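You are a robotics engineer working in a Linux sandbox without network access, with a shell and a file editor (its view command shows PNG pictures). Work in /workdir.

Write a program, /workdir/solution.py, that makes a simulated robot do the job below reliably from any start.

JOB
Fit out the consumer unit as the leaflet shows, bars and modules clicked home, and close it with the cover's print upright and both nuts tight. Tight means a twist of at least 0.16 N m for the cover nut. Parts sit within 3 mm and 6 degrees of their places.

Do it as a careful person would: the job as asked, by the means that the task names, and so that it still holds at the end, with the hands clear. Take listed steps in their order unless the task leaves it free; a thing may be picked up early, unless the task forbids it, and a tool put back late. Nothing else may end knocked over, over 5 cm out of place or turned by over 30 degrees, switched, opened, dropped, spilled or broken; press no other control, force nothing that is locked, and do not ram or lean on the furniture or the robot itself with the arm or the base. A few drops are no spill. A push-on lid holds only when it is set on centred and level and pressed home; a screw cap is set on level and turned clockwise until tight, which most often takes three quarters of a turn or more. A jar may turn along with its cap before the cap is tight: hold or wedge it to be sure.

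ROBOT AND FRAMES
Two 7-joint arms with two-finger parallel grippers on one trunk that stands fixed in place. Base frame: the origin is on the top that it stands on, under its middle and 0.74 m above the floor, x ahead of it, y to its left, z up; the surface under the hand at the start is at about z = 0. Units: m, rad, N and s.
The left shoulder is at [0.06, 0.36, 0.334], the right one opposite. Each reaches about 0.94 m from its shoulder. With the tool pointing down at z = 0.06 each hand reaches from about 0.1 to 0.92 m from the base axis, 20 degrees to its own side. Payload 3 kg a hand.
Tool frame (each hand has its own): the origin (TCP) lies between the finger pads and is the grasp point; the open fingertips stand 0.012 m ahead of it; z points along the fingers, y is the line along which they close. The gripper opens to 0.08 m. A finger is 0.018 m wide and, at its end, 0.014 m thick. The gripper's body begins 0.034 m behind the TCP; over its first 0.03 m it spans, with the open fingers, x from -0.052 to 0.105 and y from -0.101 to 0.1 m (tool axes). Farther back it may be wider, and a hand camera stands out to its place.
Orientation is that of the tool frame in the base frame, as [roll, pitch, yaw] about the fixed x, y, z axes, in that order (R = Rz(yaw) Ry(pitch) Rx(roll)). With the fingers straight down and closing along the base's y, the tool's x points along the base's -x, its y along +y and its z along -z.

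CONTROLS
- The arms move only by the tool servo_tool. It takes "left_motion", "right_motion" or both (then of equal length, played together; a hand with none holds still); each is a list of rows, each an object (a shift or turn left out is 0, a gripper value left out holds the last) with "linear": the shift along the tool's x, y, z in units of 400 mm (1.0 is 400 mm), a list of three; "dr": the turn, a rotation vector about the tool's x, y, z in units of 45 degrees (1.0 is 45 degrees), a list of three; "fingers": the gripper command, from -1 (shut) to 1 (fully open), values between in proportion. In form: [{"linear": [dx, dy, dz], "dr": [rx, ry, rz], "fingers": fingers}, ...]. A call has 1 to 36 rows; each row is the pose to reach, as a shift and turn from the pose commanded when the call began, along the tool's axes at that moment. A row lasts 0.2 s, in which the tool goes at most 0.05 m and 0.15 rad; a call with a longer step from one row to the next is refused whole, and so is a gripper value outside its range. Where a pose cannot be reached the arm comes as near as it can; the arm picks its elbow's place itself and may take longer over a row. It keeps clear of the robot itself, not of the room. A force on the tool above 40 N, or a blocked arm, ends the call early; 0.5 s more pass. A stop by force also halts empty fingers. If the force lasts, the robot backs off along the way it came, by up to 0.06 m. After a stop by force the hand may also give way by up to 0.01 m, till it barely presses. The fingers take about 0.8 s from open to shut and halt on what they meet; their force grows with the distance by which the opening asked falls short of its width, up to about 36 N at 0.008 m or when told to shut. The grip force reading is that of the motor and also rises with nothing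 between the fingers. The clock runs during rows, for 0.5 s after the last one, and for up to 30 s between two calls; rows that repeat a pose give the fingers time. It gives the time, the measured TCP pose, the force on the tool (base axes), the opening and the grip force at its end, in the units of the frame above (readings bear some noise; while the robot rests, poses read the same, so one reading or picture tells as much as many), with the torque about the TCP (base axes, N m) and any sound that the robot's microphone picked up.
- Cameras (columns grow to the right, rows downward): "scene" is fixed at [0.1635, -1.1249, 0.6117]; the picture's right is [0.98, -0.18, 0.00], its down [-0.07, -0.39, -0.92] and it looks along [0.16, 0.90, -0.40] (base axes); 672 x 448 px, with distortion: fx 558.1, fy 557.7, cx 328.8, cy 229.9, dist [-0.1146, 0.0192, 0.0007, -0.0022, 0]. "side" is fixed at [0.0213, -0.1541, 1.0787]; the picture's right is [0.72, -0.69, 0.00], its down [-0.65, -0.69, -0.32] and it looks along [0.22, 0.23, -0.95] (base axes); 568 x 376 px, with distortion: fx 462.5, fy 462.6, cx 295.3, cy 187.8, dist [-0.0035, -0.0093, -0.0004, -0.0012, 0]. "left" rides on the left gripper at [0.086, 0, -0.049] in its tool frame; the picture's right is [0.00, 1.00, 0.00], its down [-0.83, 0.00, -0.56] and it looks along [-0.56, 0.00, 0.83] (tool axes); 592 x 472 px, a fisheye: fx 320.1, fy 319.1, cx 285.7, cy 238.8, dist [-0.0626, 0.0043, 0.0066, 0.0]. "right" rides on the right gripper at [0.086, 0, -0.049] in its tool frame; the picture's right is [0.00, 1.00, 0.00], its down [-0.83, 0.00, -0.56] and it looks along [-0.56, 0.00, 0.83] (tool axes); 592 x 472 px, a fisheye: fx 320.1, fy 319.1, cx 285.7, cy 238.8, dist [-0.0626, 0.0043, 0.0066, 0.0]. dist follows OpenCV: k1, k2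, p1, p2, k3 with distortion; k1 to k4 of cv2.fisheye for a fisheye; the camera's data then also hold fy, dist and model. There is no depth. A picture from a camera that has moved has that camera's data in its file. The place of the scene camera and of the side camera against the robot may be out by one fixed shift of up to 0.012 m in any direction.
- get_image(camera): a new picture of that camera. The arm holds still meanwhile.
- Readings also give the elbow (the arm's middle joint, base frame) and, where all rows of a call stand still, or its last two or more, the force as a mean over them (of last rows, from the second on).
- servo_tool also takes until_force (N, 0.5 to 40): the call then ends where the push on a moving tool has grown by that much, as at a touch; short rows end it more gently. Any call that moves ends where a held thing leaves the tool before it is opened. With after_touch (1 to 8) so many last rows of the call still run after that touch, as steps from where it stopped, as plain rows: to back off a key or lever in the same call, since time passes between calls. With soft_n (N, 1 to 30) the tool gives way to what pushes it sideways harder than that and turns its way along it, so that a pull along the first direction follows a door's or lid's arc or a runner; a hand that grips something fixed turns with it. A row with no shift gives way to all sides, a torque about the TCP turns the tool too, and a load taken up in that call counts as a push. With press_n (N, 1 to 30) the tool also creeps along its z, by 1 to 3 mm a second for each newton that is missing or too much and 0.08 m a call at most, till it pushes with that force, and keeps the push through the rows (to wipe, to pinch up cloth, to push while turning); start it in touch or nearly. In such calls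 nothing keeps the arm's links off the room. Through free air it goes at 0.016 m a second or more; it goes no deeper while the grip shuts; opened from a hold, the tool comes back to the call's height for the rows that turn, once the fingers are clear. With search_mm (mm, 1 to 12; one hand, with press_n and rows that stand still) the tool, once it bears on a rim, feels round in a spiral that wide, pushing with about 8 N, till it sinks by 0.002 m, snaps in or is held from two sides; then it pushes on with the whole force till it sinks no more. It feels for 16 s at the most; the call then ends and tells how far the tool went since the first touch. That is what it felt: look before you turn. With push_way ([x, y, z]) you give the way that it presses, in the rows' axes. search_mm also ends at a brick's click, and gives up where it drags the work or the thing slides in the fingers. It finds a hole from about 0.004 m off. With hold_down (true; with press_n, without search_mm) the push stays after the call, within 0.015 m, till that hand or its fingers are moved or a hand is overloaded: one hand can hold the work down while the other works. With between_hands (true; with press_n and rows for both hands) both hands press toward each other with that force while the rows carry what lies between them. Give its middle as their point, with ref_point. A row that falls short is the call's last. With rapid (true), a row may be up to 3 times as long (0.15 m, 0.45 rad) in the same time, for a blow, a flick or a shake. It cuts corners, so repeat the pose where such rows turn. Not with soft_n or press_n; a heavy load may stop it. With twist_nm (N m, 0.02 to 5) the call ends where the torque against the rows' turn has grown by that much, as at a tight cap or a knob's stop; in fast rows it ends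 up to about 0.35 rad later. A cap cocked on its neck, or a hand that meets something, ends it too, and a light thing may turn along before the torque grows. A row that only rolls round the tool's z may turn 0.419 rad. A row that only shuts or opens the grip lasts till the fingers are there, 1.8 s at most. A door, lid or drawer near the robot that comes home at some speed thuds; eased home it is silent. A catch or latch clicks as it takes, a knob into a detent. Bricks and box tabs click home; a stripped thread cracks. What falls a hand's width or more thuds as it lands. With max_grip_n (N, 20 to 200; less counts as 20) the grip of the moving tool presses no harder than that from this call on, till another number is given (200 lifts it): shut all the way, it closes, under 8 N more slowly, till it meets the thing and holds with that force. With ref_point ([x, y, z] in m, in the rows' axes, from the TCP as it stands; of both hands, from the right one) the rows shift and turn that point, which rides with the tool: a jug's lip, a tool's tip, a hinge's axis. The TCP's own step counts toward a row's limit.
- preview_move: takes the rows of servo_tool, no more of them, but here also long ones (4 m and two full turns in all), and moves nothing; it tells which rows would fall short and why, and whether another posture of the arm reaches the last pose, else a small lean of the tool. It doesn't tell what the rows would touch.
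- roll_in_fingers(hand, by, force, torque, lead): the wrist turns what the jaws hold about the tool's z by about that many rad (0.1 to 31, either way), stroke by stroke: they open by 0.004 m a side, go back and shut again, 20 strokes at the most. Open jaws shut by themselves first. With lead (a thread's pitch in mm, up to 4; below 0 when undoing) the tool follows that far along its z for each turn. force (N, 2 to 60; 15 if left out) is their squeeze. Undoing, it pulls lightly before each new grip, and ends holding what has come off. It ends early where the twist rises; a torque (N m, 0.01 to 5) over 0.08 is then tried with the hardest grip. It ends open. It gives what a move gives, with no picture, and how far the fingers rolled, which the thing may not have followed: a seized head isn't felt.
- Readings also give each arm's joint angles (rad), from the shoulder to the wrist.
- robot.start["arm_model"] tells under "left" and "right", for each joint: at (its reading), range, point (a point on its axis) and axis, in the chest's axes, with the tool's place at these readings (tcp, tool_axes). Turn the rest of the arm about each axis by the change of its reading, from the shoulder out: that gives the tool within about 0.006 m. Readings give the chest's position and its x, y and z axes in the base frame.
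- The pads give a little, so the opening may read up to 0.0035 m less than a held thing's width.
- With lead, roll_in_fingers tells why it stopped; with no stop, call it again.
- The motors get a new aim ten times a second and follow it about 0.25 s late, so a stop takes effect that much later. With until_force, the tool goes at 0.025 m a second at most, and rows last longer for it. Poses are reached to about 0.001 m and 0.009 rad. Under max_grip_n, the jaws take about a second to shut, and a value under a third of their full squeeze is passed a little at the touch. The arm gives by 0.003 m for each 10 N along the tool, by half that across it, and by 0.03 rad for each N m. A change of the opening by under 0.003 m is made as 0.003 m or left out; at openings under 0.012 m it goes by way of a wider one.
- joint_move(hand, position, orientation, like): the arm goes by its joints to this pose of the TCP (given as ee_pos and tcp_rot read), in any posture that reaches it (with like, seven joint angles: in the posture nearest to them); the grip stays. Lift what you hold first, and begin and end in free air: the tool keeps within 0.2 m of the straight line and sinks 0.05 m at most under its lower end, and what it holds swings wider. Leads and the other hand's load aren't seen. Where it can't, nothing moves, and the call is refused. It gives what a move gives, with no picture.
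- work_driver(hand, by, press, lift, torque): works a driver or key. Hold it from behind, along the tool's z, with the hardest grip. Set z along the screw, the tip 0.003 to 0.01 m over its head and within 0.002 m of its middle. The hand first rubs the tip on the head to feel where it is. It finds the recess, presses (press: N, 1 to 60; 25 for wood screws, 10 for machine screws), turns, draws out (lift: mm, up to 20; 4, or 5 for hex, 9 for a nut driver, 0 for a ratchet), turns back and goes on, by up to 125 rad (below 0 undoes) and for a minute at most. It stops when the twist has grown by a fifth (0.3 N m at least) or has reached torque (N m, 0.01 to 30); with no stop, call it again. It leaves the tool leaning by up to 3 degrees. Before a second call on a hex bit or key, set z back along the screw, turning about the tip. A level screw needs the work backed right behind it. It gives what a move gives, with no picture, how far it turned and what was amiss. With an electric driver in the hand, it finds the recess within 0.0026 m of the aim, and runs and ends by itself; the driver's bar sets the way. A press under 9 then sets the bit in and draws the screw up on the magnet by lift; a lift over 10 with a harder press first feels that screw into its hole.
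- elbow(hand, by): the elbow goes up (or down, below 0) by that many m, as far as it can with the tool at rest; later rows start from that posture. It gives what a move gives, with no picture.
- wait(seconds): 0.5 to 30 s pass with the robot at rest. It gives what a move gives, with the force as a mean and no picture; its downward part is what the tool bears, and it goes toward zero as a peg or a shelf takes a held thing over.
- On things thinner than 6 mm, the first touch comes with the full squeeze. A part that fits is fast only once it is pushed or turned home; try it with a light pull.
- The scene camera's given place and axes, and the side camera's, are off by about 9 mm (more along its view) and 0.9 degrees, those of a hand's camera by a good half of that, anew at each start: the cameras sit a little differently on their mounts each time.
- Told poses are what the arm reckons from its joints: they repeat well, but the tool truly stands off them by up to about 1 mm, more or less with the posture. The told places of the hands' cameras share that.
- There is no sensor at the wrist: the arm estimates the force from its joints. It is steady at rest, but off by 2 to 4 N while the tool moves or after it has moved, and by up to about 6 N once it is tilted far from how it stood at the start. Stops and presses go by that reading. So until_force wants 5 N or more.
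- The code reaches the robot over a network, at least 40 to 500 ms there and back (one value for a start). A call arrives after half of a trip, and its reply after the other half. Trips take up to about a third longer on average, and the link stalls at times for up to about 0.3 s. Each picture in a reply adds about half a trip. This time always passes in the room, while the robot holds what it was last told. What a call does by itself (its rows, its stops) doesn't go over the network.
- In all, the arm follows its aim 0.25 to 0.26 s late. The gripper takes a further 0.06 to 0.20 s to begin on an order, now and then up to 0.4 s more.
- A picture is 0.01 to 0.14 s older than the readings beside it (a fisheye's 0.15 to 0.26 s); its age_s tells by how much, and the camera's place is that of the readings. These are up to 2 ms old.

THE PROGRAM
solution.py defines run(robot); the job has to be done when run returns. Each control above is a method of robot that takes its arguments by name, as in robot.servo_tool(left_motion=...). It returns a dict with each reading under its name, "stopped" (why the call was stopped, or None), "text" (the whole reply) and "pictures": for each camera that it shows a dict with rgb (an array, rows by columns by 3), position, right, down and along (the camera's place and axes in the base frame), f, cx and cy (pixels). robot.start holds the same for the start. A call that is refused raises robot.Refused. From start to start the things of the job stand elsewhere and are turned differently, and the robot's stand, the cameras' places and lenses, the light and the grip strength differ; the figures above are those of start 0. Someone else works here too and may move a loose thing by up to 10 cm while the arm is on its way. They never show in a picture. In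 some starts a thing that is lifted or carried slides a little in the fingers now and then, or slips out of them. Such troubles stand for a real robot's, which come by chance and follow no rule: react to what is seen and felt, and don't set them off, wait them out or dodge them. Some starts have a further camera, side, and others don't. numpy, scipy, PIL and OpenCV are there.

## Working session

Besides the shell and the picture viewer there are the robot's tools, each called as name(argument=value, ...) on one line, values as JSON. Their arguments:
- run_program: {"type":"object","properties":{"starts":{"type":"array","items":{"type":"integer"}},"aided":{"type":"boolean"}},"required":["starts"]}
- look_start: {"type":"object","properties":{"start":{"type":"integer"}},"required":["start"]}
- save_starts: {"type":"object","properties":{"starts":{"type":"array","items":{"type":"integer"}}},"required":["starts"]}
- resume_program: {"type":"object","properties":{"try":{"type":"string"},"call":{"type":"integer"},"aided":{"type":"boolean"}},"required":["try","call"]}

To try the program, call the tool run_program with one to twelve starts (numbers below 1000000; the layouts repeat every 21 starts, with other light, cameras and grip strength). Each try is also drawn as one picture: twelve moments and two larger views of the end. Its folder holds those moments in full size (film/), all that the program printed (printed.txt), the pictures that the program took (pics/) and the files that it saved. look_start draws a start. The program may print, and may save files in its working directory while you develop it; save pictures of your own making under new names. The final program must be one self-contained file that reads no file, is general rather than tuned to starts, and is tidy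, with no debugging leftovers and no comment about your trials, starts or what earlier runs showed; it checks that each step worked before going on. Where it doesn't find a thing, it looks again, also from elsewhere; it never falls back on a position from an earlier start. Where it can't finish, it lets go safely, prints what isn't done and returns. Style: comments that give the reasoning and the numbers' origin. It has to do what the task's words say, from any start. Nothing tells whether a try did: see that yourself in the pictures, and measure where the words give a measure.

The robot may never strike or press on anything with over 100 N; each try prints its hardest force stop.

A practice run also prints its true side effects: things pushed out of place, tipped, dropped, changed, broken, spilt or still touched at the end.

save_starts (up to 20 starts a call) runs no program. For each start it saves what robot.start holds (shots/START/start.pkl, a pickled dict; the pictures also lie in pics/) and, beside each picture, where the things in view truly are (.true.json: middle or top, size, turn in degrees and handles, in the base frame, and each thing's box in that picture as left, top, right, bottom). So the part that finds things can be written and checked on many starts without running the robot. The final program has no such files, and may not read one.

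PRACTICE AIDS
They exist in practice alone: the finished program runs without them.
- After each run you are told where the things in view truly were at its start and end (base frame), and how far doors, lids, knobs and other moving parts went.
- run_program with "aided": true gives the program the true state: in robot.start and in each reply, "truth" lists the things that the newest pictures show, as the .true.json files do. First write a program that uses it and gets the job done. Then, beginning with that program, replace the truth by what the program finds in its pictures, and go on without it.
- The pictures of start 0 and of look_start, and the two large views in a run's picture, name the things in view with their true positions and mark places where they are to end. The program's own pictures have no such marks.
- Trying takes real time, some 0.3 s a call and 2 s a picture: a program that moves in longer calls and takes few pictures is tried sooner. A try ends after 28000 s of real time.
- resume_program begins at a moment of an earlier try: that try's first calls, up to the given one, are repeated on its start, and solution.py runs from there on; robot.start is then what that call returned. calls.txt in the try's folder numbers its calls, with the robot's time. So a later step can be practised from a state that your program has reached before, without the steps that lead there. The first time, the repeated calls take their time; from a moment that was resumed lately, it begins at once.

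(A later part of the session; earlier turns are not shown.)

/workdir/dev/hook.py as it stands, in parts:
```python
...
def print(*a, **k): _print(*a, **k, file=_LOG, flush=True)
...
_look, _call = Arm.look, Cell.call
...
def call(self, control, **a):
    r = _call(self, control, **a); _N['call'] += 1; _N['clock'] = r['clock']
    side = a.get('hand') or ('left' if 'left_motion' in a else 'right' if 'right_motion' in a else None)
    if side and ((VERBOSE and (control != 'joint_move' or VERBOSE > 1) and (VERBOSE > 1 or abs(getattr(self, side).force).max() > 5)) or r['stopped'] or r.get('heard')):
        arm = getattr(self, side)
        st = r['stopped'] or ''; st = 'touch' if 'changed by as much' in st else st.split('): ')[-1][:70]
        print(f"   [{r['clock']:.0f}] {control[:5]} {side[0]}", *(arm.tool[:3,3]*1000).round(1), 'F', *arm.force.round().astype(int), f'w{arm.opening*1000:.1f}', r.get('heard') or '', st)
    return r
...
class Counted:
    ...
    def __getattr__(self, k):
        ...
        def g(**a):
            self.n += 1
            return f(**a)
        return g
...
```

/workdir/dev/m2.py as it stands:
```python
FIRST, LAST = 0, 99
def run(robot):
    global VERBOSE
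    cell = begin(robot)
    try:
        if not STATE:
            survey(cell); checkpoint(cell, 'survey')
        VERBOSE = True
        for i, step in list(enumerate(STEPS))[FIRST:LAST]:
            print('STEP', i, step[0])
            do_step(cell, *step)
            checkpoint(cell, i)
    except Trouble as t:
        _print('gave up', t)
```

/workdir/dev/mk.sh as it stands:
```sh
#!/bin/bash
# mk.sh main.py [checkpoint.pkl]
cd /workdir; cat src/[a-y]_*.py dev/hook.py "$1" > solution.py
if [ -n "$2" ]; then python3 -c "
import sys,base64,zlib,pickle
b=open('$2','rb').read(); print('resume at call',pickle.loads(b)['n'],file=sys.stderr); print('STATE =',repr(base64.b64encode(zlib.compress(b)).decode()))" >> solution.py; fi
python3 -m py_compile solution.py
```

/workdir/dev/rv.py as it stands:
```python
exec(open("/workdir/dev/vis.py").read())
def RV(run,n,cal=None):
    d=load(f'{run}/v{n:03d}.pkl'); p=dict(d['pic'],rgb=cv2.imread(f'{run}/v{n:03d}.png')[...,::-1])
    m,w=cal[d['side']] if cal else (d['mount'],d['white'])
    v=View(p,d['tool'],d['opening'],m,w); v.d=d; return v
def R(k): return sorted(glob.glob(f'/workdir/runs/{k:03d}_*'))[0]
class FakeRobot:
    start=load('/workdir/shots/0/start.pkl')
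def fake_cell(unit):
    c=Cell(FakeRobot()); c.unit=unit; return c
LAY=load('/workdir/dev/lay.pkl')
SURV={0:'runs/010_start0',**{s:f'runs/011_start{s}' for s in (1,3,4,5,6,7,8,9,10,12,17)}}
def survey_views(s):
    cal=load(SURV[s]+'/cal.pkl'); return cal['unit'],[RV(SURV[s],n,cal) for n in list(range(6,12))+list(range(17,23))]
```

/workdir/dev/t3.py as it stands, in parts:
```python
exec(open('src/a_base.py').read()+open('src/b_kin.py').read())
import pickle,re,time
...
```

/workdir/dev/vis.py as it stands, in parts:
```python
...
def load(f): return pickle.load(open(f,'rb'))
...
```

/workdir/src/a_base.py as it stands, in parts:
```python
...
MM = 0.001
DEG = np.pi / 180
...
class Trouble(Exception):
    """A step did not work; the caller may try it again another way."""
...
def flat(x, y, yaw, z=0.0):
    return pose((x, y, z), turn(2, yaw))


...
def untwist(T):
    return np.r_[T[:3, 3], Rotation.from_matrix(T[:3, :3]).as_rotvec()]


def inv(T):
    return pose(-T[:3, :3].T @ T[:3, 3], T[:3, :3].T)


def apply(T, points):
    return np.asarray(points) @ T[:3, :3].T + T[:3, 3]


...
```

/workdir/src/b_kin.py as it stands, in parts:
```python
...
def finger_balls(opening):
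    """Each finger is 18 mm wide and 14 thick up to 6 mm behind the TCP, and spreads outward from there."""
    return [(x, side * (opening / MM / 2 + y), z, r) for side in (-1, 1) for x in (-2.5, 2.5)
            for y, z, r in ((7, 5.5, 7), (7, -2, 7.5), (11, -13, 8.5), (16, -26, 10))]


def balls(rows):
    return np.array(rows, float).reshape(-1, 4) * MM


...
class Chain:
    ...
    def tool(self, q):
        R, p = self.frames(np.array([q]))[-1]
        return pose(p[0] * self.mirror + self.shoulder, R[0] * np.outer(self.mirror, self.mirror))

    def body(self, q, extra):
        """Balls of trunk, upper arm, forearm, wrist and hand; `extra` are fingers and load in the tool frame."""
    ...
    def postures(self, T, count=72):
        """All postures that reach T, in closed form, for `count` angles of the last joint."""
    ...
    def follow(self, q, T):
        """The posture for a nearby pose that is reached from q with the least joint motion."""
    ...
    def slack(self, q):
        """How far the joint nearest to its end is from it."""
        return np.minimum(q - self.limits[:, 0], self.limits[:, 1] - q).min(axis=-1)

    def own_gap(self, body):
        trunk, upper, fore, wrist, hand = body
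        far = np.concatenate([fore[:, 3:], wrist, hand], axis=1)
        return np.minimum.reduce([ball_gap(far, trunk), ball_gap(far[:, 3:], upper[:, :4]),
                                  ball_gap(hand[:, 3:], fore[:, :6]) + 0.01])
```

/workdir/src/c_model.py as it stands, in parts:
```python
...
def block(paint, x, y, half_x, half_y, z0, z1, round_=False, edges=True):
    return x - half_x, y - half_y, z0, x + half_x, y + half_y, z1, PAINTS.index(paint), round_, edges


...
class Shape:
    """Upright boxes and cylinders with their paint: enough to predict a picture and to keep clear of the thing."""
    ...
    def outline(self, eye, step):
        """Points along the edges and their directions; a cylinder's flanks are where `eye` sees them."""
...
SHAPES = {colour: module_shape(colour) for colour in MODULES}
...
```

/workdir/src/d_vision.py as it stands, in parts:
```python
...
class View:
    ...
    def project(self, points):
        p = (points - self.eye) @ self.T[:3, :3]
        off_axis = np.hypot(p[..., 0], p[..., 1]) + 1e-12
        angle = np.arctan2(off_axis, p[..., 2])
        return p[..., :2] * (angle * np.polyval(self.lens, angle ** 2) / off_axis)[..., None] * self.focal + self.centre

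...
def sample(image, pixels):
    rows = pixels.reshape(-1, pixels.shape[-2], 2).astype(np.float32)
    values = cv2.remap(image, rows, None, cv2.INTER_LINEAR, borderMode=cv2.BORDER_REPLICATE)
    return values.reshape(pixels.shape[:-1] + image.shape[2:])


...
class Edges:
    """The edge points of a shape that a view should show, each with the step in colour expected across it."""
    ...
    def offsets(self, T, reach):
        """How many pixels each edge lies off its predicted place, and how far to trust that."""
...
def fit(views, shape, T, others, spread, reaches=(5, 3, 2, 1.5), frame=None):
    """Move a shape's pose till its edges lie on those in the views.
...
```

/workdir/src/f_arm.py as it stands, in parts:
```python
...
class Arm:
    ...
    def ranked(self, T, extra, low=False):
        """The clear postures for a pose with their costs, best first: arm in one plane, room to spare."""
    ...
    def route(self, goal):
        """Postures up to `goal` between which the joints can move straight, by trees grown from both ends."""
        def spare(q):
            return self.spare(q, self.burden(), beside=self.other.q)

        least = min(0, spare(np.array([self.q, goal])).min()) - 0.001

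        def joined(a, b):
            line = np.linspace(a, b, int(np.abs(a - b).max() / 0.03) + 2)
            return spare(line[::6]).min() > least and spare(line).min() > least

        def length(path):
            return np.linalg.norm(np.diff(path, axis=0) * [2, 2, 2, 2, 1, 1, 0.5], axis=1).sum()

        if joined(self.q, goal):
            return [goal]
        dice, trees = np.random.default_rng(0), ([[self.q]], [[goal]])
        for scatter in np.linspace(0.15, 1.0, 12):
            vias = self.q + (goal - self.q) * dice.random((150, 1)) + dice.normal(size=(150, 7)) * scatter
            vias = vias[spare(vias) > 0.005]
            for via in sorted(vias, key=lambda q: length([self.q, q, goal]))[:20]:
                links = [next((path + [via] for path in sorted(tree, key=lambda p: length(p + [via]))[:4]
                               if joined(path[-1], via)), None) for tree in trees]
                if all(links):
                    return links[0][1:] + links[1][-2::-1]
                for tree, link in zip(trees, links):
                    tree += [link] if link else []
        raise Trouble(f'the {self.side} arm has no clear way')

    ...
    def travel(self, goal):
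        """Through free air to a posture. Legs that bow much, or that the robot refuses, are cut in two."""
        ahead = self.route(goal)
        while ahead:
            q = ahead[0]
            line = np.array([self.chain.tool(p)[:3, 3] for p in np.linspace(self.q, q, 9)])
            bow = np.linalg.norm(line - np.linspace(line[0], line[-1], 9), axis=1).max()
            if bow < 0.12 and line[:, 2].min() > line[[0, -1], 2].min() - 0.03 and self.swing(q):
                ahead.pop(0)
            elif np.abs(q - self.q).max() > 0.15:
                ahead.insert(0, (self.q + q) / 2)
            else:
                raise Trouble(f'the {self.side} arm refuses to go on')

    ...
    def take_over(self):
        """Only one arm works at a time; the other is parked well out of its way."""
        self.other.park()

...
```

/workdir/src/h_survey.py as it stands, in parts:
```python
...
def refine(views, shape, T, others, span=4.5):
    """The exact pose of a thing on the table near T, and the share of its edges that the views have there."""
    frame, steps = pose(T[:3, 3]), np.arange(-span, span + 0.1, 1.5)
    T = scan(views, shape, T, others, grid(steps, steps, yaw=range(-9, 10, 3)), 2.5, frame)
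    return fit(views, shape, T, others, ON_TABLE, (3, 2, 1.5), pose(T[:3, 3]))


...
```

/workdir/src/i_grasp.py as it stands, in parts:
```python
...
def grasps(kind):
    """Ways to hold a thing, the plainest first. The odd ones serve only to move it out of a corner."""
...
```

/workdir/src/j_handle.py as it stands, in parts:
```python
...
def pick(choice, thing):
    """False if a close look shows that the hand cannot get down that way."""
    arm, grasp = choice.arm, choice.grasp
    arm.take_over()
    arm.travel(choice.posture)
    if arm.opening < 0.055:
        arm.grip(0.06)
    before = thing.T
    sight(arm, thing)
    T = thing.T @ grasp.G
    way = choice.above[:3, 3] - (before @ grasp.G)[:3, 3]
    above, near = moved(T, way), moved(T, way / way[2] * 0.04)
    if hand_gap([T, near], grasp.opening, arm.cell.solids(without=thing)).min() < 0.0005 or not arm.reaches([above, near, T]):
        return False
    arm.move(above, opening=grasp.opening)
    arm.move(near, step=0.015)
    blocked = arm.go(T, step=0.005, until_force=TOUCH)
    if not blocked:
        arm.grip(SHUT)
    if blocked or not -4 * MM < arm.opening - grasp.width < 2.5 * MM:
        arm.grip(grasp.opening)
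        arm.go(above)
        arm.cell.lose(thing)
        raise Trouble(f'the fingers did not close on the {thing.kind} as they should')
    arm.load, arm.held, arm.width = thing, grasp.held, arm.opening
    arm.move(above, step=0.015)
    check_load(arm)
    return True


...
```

View /workdir/view/a.png

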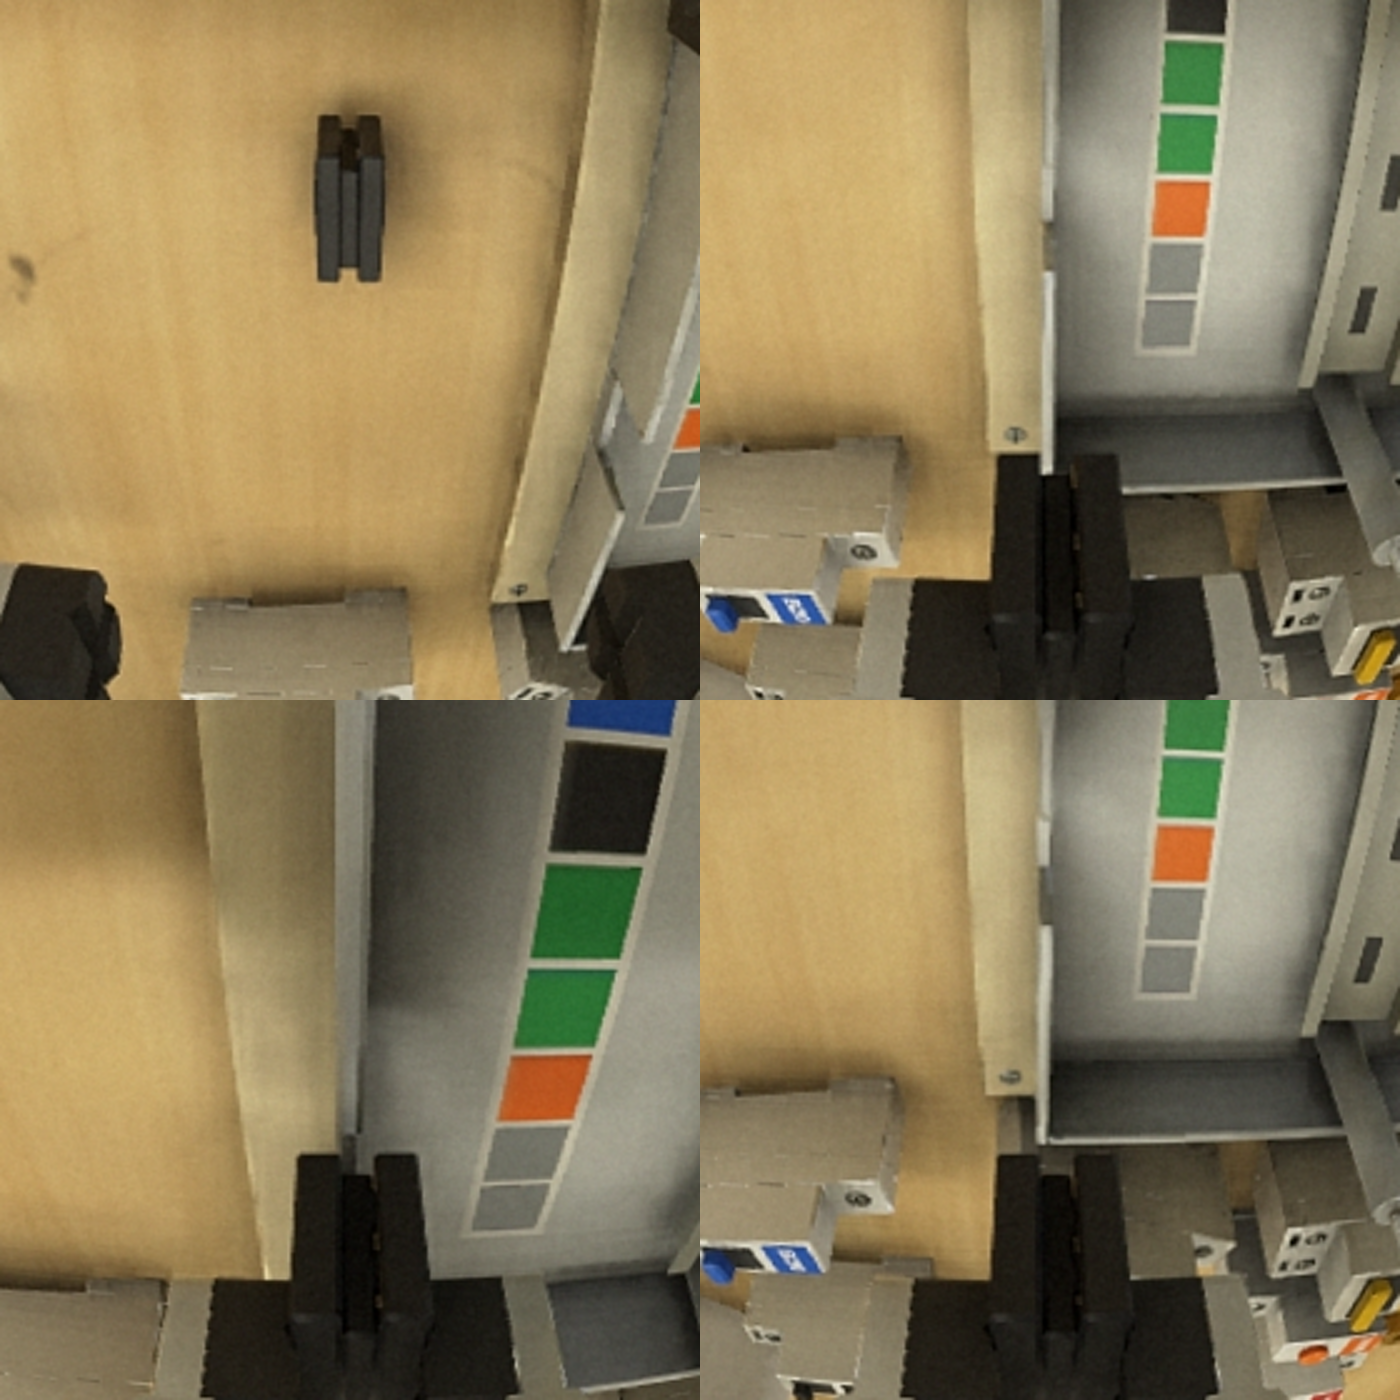

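```bash
cd /workdir; cat > dev/t32.py <<'E'
exec(open('dev/rv.py').read())
run='runs/021_start1'; ims=[]
for n,box in ((41,(250,280,340,420)),(40,(255,150,325,250)),(39,None)):
    v=RV(run,n); d=v.d
    if n==41: T=v.tool@d['load'][1]
    else:
        t=[t for t in d['truth'] if 'inlet' in t['name'] and t['centre'][2]<0.02][0]; T,_=refine([v],SHAPES['inlet'],flat(*t['centre'][:2],t['yaw']*DEG),[])
    if box is None:
        c=v.project(T[None,:3,3])[0].astype(int); box=(c[0]-45,c[1]-45,c[0]+45,c[1]+45)
    v.rgb=255*(v.rgb/255)**0.5*1.2; v.rgb=v.rgb.clip(0,255)
    S=700/(box[3]-box[1])
    im=cv2.resize(v.rgb[box[1]:box[3],box[0]:box[2],::-1].astype(np.uint8),None,fx=S,fy=S,interpolation=cv2.INTER_CUBIC)
    im2=im.copy(); pts,_=SHAPES['inlet'].outline(apply(inv(T),v.eye),0.7*MM)
    for p in v.project(apply(T,pts)): cv2.circle(im2,tuple((((p-box[:2]+0.5)*S-0.5)*16).astype(int)),16,(0,255,0),-1,cv2.LINE_AA,4)
    ims.append(np.vstack([im[:700],im2[:700]]))
cv2.imwrite('view/a.png',np.hstack(ims))
E
python3 dev/t32.py; grep -n -i -B1 -A1 "joint_move" runs/021_start2/calls.txt | tail -5 | cut -c1-200
```

```text
451-451 645.2 s servo_tool
452:452 647.2 s joint_move
453:453 648.4 s joint_move
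454:454 649.4 s joint_move
455-455 650.5 s wait
```

View /workdir/view/a.png

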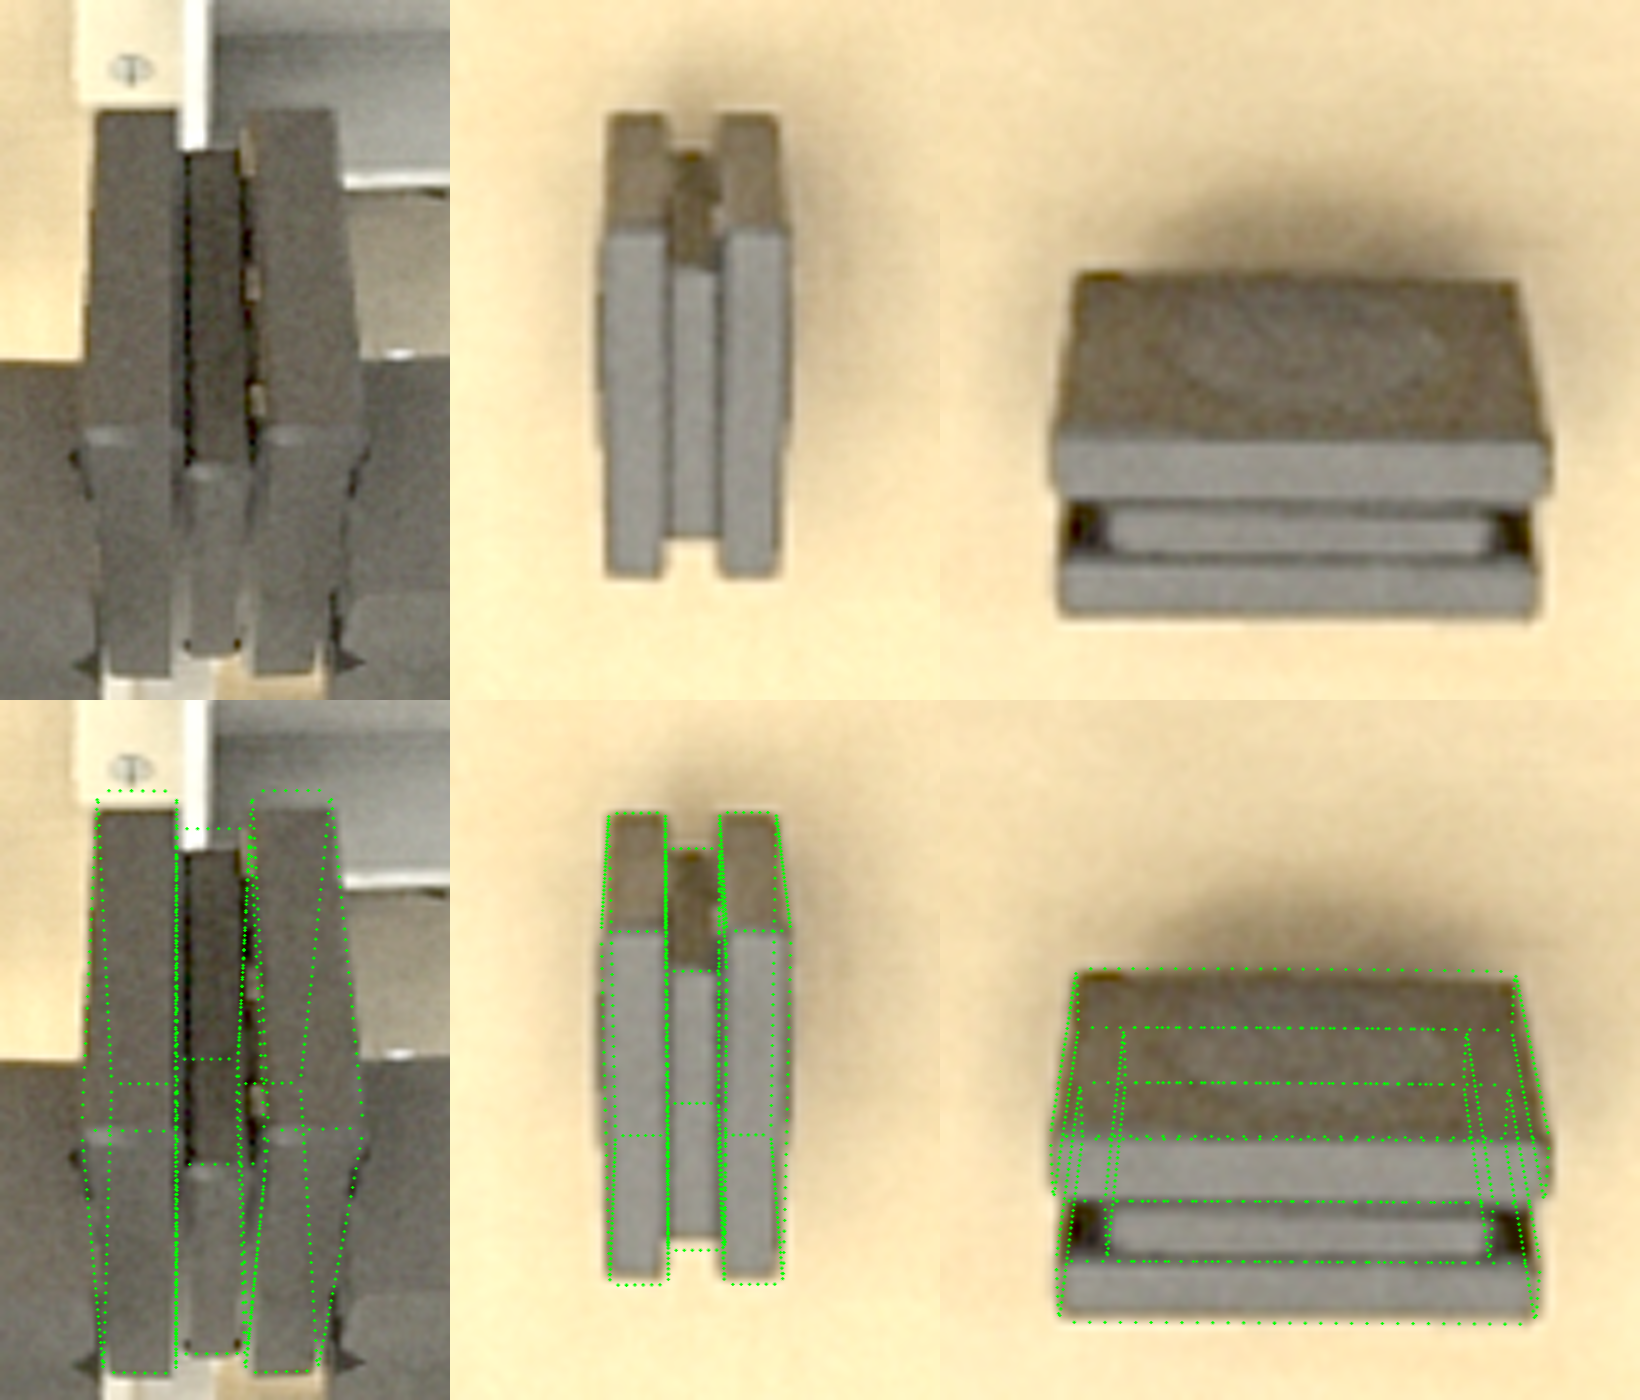

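```bash
cd /workdir; grep -h "held inlet\|slid inlet" runs/021_start2/log.txt runs/020_start0/printed.txt | cut -c1-70; sed -n 43,59p runs/021_start1/log.txt | grep "held\|slid\|choice"; cat > dev/t33.py <<'E'
exec(open('dev/rv.py').read())
ims=[]
for run in ('runs/020_start0','runs/021_start1','runs/021_start2'):
  for f in sorted(glob.glob(run+'/v*.pkl')):
    d=load(f)
    if not d['load'] or d['load'][0]!='inlet': continue
    n=int(f[-7:-4])
    if run.endswith('1') and n>42: continue
    v=RV(run,n); H=d['load'][1]; H=min((g.held for g in grasps('inlet')),key=lambda h:np.abs(h-H).sum()); T=v.tool@H
    s=np.sign(apply(inv(T),v.eye)[0])
    out=[]
    for y in (-4.5,4.5):
      for x,z in ((15.2,0),(-15.2,24)):
        p=v.project(apply(T,np.array([[s*x,y,z]])*MM))[0]
        st=np.arange(-8,8.1,0.25); line=p+np.c_[0*st,st]
        pr=sum(sample(v.image,(line+[k,0])[None])[0] for k in (-2,-1,0,1,2)).mean(1)
        g=np.abs(gaussian_filter1d(pr,3,order=1)); out.append((st[g.argmax()],g.max()))
    t=min([t for t in d['truth'] if 'inlet' in t['name']],key=lambda t:np.linalg.norm(t['centre']-T[:3,3]))
    print(run[5:],n,d['side'],' '.join(f'{a:5.2f}({b:.2f})' for a,b in out),(apply(inv(T),t['centre'])*1000).round(1),t['tilt'],untwist(d['mount']).round(4))
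E
python3 dev/t33.py
```

```text
   v31   held inlet 0.79 -0.1 0.2 -0.1 -0 -0 0
   slid inlet 1.00 -2.3 -0.0 0.2 0 14 -0
   v32   held inlet 1.00 -0.1 0.0 -0.1 -0 -0 0
   slid inlet 1.00 -0.3 -0.0 0.0 0 6 -0
   v39   held inlet 0.85 -0.0 0.1 -0.0 -0 -0 0
   slid inlet 0.87 -1.8 0.2 -0.3 -0 72 0
   v40   held inlet 0.76 -0.0 0.2 -0.1 -0 -0 0
   slid inlet 0.82 -0.4 0.1 -0.4 -0 -75 0
   v33   held inlet 0.86 0.1 0.0 0.1 -0 0 0
   slid inlet 0.97 -0.0 0.1 -1.7 -0 123 0
   v34   held inlet 0.84 0.1 -0.0 0.1 0 0 -0
   slid inlet 0.84 0.1 -0.2 -0.4 0 -69 -0
   v37   held inlet 0.83 -0.0 -0.0 -0.0 0 -0 -0
   slid inlet 0.86 0.2 0.0 0.3 -0 -64 0
   v38   held inlet 0.99 -0.0 -0.1 -0.0 0 -0 -0
   slid inlet 0.91 -0.0 -0.1 -0.1 0 -71 -0
   choice ('right', 0) cost 17 q [ 1.1 -0.1  0.   2.9  0.   0.3 -3.1] [203.2 -55.4  24.1] yaw 60.8 tilt 0.0 
   v36   held inlet 0.81 -0.1 0.1 -0.1 -0 -0 0
   slid inlet 0.79 0.8 0.1 0.1 -0 -60 0
   v37   held inlet 0.82 -0.0 0.1 -0.1 -0 -0 0
   slid inlet 0.88 -0.1 -0.1 -0.6 0 -70 -0
020_start0 33 right  2.00(0.04) -0.25(0.37)  2.00(0.45) -0.25(0.55) [ 0.6  0.4 11.3] 0 [ 0.0019 -0.0022 -0.0008  0.0078  0.0049 -0.0063]
020_start0 34 right  1.75(0.13)  4.25(0.36)  2.00(0.25) -0.50(0.53) [ 1.4 -0.1 11.2] 0 [ 0.0019 -0.0022 -0.0008  0.0078  0.0049 -0.0063]
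020_start0 37 right  3.00(0.21)  1.25(0.43)  3.50(0.30)  1.25(0.54) [ 1.2  0.3 12.5] 0 [ 0.0019 -0.0022 -0.0008  0.0078  0.0049 -0.0063]
020_start0 38 right  1.75(0.15)  0.50(0.24)  2.00(0.28)  0.25(0.23) [ 1.  -0.4 12.2] 0 [ 0.0019 -0.0022 -0.0008  0.0078  0.0049 -0.0063]
021_start1 36 right  3.25(0.32)  0.75(0.43)  3.25(0.04)  0.75(0.54) [-1.1  0.2 12.1] 0 [ 0.003  -0.0007 -0.0003  0.0018 -0.0001 -0.0038]
021_start1 37 right  3.25(0.23)  0.75(0.41)  3.25(0.17)  4.50(0.16) [-0.2 -0.3 12. ] 0 [ 0.003  -0.0007 -0.0003  0.0018 -0.0001 -0.0038]
021_start1 41 left  3.00(0.39)  1.25(0.26)  3.25(0.07)  1.00(0.19) [-0.2  0.  12.3] 0 [-0.0013  0.0016  0.0089  0.0026  0.0046  0.0005]
021_start1 42 left  1.50(0.33)  2.25(0.25)  1.50(0.22) -0.25(0.13) [-0.8 -0.  12. ] 6 [-0.0013  0.0016  0.0089  0.0026  0.0046  0.0005]
021_start2 31 right  5.00(0.12)  1.25(0.75)  4.50(0.20)  1.25(0.41) [ 0.3 -0.4 11.5] 0 [ 0.0072 -0.0028  0.0056 -0.0074 -0.0109 -0.0098]
021_start2 32 right  4.75(0.15)  1.25(0.37)  4.75(0.14)  1.25(0.38) [ 0.1 -0.1 12.1] 1 [ 0.0072 -0.0028  0.0056 -0.0074 -0.0109 -0.0098]
021_start2 39 left  3.25(0.36)  0.25(0.43) -6.75(0.06)  0.50(0.16) [ 0.5  0.3 12.3] 0 [ 0.0009  0.0049 -0.0131 -0.0108 -0.0019  0.002 ]
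021_start2 40 left  3.75(0.31)  1.25(0.11)  3.50(0.16)  1.00(0.01) [ 0.8 -0.1 12.1] 0 [ 0.0009  0.0049 -0.0131 -0.0108 -0.0019  0.002 ]
```

```bash
cd /workdir; python3 - <<'E'
s=open('dev/hook.py').read()
s=s.replace("""    r = _call(self, control, **a); _N""","""    try: r = _call(self, control, **a)
    except Trouble as t: print('   !!', str(t)[:260]); raise
    _N""")
s=s.replace("""            self.n += 1
            return f(**a)""","""            r = f(**a); self.n += 1
            return r""")
open('dev/hook.py','w').write(s)
s=open('src/f_arm.py').read()
s=s.replace("raise Trouble(f'the {self.side} arm has no clear way')","raise NoWay(f'the {self.side} arm has no clear way')")
s=s.replace("raise Trouble(f'the {self.side} arm refuses to go on')","raise NoWay(f'the {self.side} arm refuses to go on')")
open('src/f_arm.py','w').write(s)
s=open('src/a_base.py').read()
s=s.replace('''way."""

''','''way."""


class NoWay(Trouble):
    """An arm cannot get to a posture; nothing has been touched."""

''',1)
open('src/a_base.py','w').write(s)
s=open('src/j_handle.py').read()
s=s.replace('''    """False if a close look shows that the hand cannot get down that way."""
    arm, grasp = choice.arm, choice.grasp
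    arm.take_over()
    arm.travel(choice.posture)
''','''    """False if it turns out that the hand cannot get there that way."""
    arm, grasp = choice.arm, choice.grasp
    arm.take_over()
    try:
        arm.travel(choice.posture)
    except NoWay:
        return False
''')
open('src/j_handle.py','w').write(s)
E
sed -i 's/^FIRST, LAST = .*/FIRST, LAST = 9, 99/' dev/m2.py; dev/mk.sh dev/m2.py runs/021_start2/ck_8.pkl; sed -n 445,455p runs/021_start2/calls.txt
```

```text
445 639.3 s servo_tool
446 640.0 s servo_tool
447 640.8 s servo_tool
448 641.5 s servo_tool
449 642.3 s servo_tool
450 643.6 s servo_tool
451 645.2 s servo_tool
452 647.2 s joint_move
453 648.4 s joint_move
454 649.4 s joint_move
455 650.5 s waitresume at call 453
```

```bash
cd /workdir; python3 -c "
import pickle;f='runs/021_start2/ck_8.pkl';d=pickle.load(open(f,'rb'));d['n']=451;pickle.dump(d,open(f,'wb'))"; dev/mk.sh dev/m2.py runs/021_start2/ck_8.pkl
```

```text
resume at call 451
```

resume_program(try="runs/021_start2", call=451, aided=true)

```text
start 2: the program crashed; ended at 1036 s after 280 calls; force stops 0; side effects: none; picture: runs/022_start2/film.png
truly, at the start (base frame, m): cable inlet middle [0.194, -0.015, 0.012], turned -90.0 degrees; cable inlet middle [0.201, -0.072, 0.012], turned -90.0 degrees; comb busbar middle [0.485, -0.27, 0.015], turned -90.0 degrees; consumer unit cover middle [0.39, 0.339, 0.028], turned -92.0 degrees; neutral bar middle [0.117, 0.173, 0.011], turned -86.0 degrees; earth bar middle [0.21, 0.306, 0.011], turned -92.0 degrees; red main switch middle [0.411, -0.343, 0.037], turned -80.0 degrees; yellow trip switch middle [0.386, -0.224, 0.037], turned -99.0 degrees; purple marked breaker middle [0.151, -0.215, 0.037],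 turned -76.0 degrees; blue marked breaker middle [0.264, -0.203, 0.037], turned -102.0 degrees; blue marked breaker middle [0.222, -0.361, 0.037], turned -85.0 degrees; black marked breaker middle [0.288, -0.307, 0.037], turned -93.0 degrees; green marked breaker middle [0.287, -0.428, 0.037], turned -93.0 degrees; green marked breaker middle [0.228, -0.269, 0.037], turned -91.0 degrees; stair timer module middle [0.403, -0.276, 0.035], turned -92.0 degrees; blank module middle [0.4, -0.403, 0.033], turned -86.0 degrees
truly, at the end (base frame, m): cable inlet middle [0.271, -0.06, 0.033], turned -90.0 degrees; cable inlet middle [0.271, 0.06, 0.033], turned -90.0 degrees; comb busbar middle [0.485, -0.27, 0.015], turned -90.0 degrees; consumer unit cover middle [0.39, 0.339, 0.028], turned -92.0 degrees; neutral bar middle [0.422, 0.06, 0.036], turned -90.0 degrees; earth bar middle [0.422, -0.06, 0.036], turned -90.0 degrees; red main switch middle [0.36, 0.099, 0.059], turned -90.0 degrees; yellow trip switch middle [0.36, 0.063, 0.059], turned -90.0 degrees; purple marked breaker middle [0.36, 0.036, 0.059], turned -90.0 degrees; blue marked breaker middle [0.36, 0.018, 0.059], turned -90.0 degrees; blue marked breaker middle [0.36, 0.0, 0.059], turned -90.0 degrees; black marked breaker middle [0.36, -0.018, 0.059], turned -90.0 degrees; green marked breaker middle [0.411, -0.412, 0.023], turned -87.0 degrees; green marked breaker middle [0.36, -0.036, 0.059], turned -90.0 degrees; stair timer module middle [0.403, -0.276, 0.035], turned -92.0 degrees; blank module middle [0.404, -0.454, 0.009], turned -120.0 degrees
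Traceback (most recent call last):
  File "solution.py", line 1631, in run
    do_step(cell, *step)
    ~~~~~~~^^^^^^^^^^^^^
  File "solution.py", line 1558, in do_step
    return method(arm or fetch(cell, kind, cell.unit @ place), place)
                         ~~~~~^^^^^^^^^^^^^^^^^^^^^^^^^^^^^^^
  File "solution.py", line 1423, in fetch
    choice, thing = min(((choose(cell, t, t.T, goal, barred, 65), t) for t in things), key=lambda c: c[0].cost if c[0] else np.inf)
                    ~~~^^^^^^^^^^^^^^^^^^^^^^^^^^^^^^^^^^^^^^^^^^^^^^^^^^^^^^^^^^^^^^^^^^^^^^^^^^^^^^^^^^^^^^^^^^^^^^^^^^^^^^^^^^^^
ValueError: min() iterable argument is empty
```

```bash
cd /workdir; grep -v "servo . .* F .* w44.9  $" runs/022_start2/log.txt | cut -c1-230 | awk '!/slid|unit [01]/' | head -120
```

```text
STEP 9 black
   choice ('left', 1) cost 25 q [ 0.8  0.8  0.5  1.5 -0.4  1.  -0.1] [ 287.8 -309.9   59.4] yaw 87.0 tilt 0.0 
   !! joint_move was refused: it found no way there; nothing moved
   !! joint_move was refused: it found no way there; nothing moved
   !! joint_move was refused: it found no way there; nothing moved
   !! joint_move was refused: it found no way there; nothing moved
   choice ('left', 0) cost 56 q [ 0.8  0.8  0.5  1.5 -0.4  1.  -3.3] [ 287.8 -309.9   59.4] yaw -93.0 tilt 0.0 
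   !! joint_move was refused: it found no way there; nothing moved
   !! joint_move was refused: it found no way there; nothing moved
   !! joint_move was refused: it found no way there; nothing moved
   !! joint_move was refused: it found no way there; nothing moved
   !! joint_move was refused: it found no way there; nothing moved
   !! joint_move was refused: it found no way there; nothing moved
   shift black ('left', 5) cost 26 [ 287.9 -308.1   61.3] yaw 87.0 tilt 15.0 [ 350. -350.    0.] yaw -89.9 tilt 0.0 
   v59   sight black 0.88 -0.3 0.1 -0.0 -0 0 -2
   choice ('right', 0) cost 42 q [ 2.   0.7 -1.8  2.8  1.   0.8 -2.3] [ 350.  -353.    59.5] yaw -89.9 tilt 0.0 
   v60   sight black 0.97 1.0 0.1 -0.1 0 1 2
   [708] servo r 365.1 -353.8 85.4 F 0 0 2 w59.5  touch
black: the fingers did not close on the black as they should
   v61   v62   v63   choice ('left', 1) cost 27 q [ 0.9  1.   0.4  1.1 -0.4  1.1 -0.2] [ 348.5 -353.8   59.4] yaw 90.2 tilt 0.0 
   v64   sight black 0.93 -0.1 0.3 -0.1 0 0 -2
   v65   held black 1.00 -0.0 0.1 0.1 -0 -0 0
   v66   held black 0.94 -0.0 0.0 -0.1 -0 0 0
   [762] servo l 360.1 -23.9 82.4 F -2 1 2 w44.9  touch
   touch 2.5 0 2.8 0.3 1.1 -1 2 -1
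   [765] servo l 359.6 -22.2 83.1 F -1 -1 0 w44.9  touch
   beside 1.5 -0.2 1.8 -0 -5 -2
   [769] servo l 359.9 -21.3 81.6 F -7 9 20 w44.9 snap 
   pressed True 0.8 0.1 0.3 -1 -8 -2
== checkpoint 9 after call 538 clock 772 cpu 14
STEP 10 green
   shift green ('left', 5) cost 25 [ 228.2 -270.2   61.3] yaw 89.3 tilt 15.0 [ 300. -225.    0.] yaw -89.9 tilt 0.0 
   v67   sight green 0.92 -0.4 -0.1 -0.1 -0 0 7
   [795] servo l 300.0 -226.1 61.4 F -3 2 5 w44.9  touch
   choice ('left', 1) cost 16 q [ 1.2  0.5  0.   1.9 -0.   0.8 -0.4] [ 300.  -228.    59.5] yaw 90.1 tilt 0.0 
   v68   sight green 0.98 -0.3 -0.2 -0.1 -0 -0 -1
   v69   held green 0.97 0.0 0.2 0.1 0 -1 -0
   v70   held green 0.97 -0.1 0.0 -0.1 0 0 -0
   touch 2.5 0 2.8 0.1 1.0 -2 0 2
   [826] servo l 359.8 -39.1 83.5 F -3 -2 1 w44.9  touch
   beside 0.8 -0.1 2.1 -4 -4 -2
   [831] servo l 359.8 -38.2 81.5 F -5 2 21 w44.9 snap 
   pressed True 0.5 0.0 0.1 -3 -14 -2
== checkpoint 10 after call 586 clock 834 cpu 20
STEP 11 green
   shift green ('right', 12) cost 39 [ 286.1 -435.6   62.1] yaw 86.8 tilt 45.0 [ 350. -350.    0.] yaw -89.9 tilt 0.0 
   v71   sight green 0.86 0.4 0.4 -0.0 -0 0 3
   [872] servo r 350.2 -358.7 62.0 F 0 0 4 w44.5  touch
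   choice ('left', 1) cost 26 q [ 0.9  1.   0.4  1.1 -0.4  1.1 -0.2] [ 350.  -353.    59.5] yaw 90.1 tilt 0.0 
   v72   sight green 0.98 -1.0 -0.4 -0.0 -0 -0 -1
   [904] servo l 349.7 -352.1 149.6 F -3 0 0 w16.7  the held thing left the tool; the commanded pose is now the measured o
green: stopped in row 7 (left hand): the held thing left the tool; the commanded pose is now the measured one
   v73   v74   v75   v76   v77   v78   v79   v80   v81   v82   v83   v84   v85   v86   v87   v88   v89   v90   v91   v92   v93   v94   v95   v96   v97   v98   v99
```

```bash
cd /workdir; cat > dev/t34.py <<'E'
exec(open('dev/rv.py').read())
d=load('runs/022_start2/v060.pkl'); c=fake_cell(d['unit']); a=c.right; print(a.chain.limits.T); q=d['q']; print(q)
T=d['tool']
for z in np.arange(T[2,3],0.055,-0.02):
    P=T.copy(); P[2,3]=z; q=a.chain.follow(a.chain.follow(q,P),P); b=a.chain.body(q[None],balls(finger_balls(0.058)))
    print(round(z,3),q.round(2),a.chain.slack(q).round(2),a.chain.own_gap(b).round(3))
P[2,3]=0.0595
for cost,q in a.ranked(P,balls(finger_balls(0.058)),low=True)[:6]: print(round(cost),q.round(2))
Q=a.chain.postures(P); b=a.chain.body(Q,balls(finger_balls(0.058)))
for q,g in sorted(zip(Q.tolist(),a.chain.own_gap(b)),key=lambda x:abs(x[0][2])+abs(x[0][4]))[:8]: print(np.round(q,2),round(g,3))
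E
python3 dev/t34.py; grep -h -B3 "left the tool" runs/019_start0/printed.txt runs/020_start0/printed.txt | cut -c1-160
```

```text
[[-2.8623 -1.7279 -2.8623  0.1047 -2.8623 -0.576  -3.6477]
 [ 2.8623  1.7279  2.8623  3.0369  2.8623  3.1241  2.0769]]
[ 2.025  0.679 -1.796  2.819  1.014  0.801 -2.25 ]
0.15 [ 2.02  0.68 -1.8   2.82  1.01  0.8  -2.25] 0.22 [0.106]
0.13 [ 1.95  0.62 -1.69  2.82  1.05  0.72 -2.27] 0.22 [0.105]
0.11 [ 1.84  0.56 -1.57  2.81  1.09  0.64 -2.3 ] 0.23 [0.106]
0.09 [ 1.71  0.52 -1.41  2.8   1.14  0.56 -2.33] 0.24 [0.112]
0.07 [ 1.56  0.51 -1.24  2.77  1.22  0.51 -2.39] 0.26 [0.123]
5 [ 0.06  0.13 -0.03  2.88  0.    0.13 -1.55]
6 [-0.1   0.13  0.09  2.88 -0.12  0.13 -1.46]
7 [ 0.21  0.13 -0.15  2.88  0.12  0.13 -1.64]
8 [-0.25  0.14  0.21  2.87 -0.24  0.14 -1.37]
9 [ 0.36  0.14 -0.27  2.87  0.24  0.14 -1.72]
9 [-0.41  0.15  0.34  2.87 -0.37  0.15 -1.29]
[ 0.06  0.13 -0.03  2.88  0.    0.13 -1.55] 0.144
[-0.1   0.13  0.09  2.88 -0.12  0.13 -1.46] 0.13
[ 0.21  0.13 -0.15  2.88  0.12  0.13 -1.64] 0.144
[-0.25  0.14  0.21  2.87 -0.24  0.14 -1.37] 0.113
[ 0.36  0.14 -0.27  2.87  0.24  0.14 -1.72] 0.14
[-0.41  0.15  0.34  2.87 -0.37  0.15 -1.29] 0.098
[ 0.51  0.15 -0.39  2.87  0.37  0.15 -1.81] 0.138
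[-0.56  0.16  0.46  2.86 -0.49  0.16 -1.2 ] 0.084
 choice ('left', 1) cost 14 q [ 1.23  0.13 -0.    2.44 -0.    0.57 -0.53] [223.7 -99.1  59.4] yaw 79.2 tilt 0.0
   view 52 left
   sight blue 0.93 [-1.2  0.2  0.1 -0.3  0.3  7.7]
   [539s] servo_tool l [224.  -97.7 109. ] yaw 79.6 tilt 0.2 F [ 2.2 -0.3 -1.8] M [-0.14  0.4  -0.02] w 2.5  row 4 (left hand): the held thing left the tool; th
--
    ~~~~~~~~~~~~~~~~~~^^^^^^^
  File "solution.py", line 752, in check_arrival
    raise Trouble(self.cell.stopped or f'the {self.side} hand did not get where it was sent')
<run_path>.Trouble: stopped in row 4 (left hand): the held thing left the tool; the commanded pose is now the measured one
--
   v41   held red 0.94 -0.1 0.1 0.3 0 -2 0
   slid red 0.93 -0.3 0.1 0.4 0 -5 0
   unit 1.00 0.5 -0.2 0.1 -0 -0 -1
   [401] servo r 360.1 193.2 128.7 F -2 -1 2 w13.6  the held thing left the tool; the commanded pose is now the measured o
red: stopped in row 4 (right hand): the held thing left the tool; the commanded pose is now the measured one
```

```bash
cd /workdir; cat > dev/t35.py <<'E'
exec(open('dev/rv.py').read())
def shp(L,z0,z1,W,c): return Shape([block('black',0,s*(W+2.2)/2,L,(W-2.2)/2,z0,z1) for s in (-1,1)]+[block('black',0,0,c,2.2,z0,z1)])
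data=[]
for run in ('runs/020_start0','runs/021_start1','runs/021_start2'):
  for f in sorted(glob.glob(run+'/v*.pkl')):
    d=load(f); n=int(f[-7:-4])
    if n<23 or (run.endswith('1') and n>41): continue
    v=RV(run,n)
    if d['load'] and d['load'][0]=='inlet':
        H=min((g.held for g in grasps('inlet')),key=lambda h:np.abs(h-d['load'][1]).sum()); data.append(('hand',v,v.tool@H,d))
    elif not d['load']:
        for k,T,se in d['things']:
            if k=='inlet' and not se and np.linalg.norm(T[:2,3]-v.tool[:2,3])<0.02: data.append(('table',v,T,d))
print([x[0] for x in data])
def cost(p,which):
    sh=shp(*p); r=[]
    for w,v,T,d in data:
        if w!=which: continue
        T2,s=fit([v],sh,T,[],(0.002,0.002,0.0001,0.001,0.001,0.03) if w=='table' else (0.0005,0.0004,0.0001,0.002,0.001,0.002),(4,3,2))
        e=Edges(v,sh,T2,[]); o,t=e.offsets(T2,4); r.append(np.sqrt((t*np.minimum(o*o,4)).sum()/t.sum()))
    return np.mean(r)
for which in ('table','hand'):
    p=np.array([15.2,0,24,6.8,12.0]); best=cost(p,which); print(which,best)
    for step in (0.4,0.4,0.2):
        for i in range(5):
            for s in (-1,1):
                while True:
                    q=p.copy(); q[i]+=s*step; c=cost(q,which)
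                    if c<best-0.002: p,best=q,c
                    else: break
    print(which,p,best)
E
python3 dev/t35.py
```

```text
['table', 'hand', 'hand', 'table', 'table', 'hand', 'hand', 'table', 'table', 'hand', 'hand', 'table', 'table', 'table', 'hand', 'table', 'hand', 'hand', 'table', 'table', 'table', 'hand', 'hand', 'table']
table 0.6148238029156695
table [15.2  0.  24.   7.  11.8] 0.5267290872743957
hand 1.0680584812560943
hand [16.  -1.2 24.   6.8 12.4] 0.6042366433245948
```

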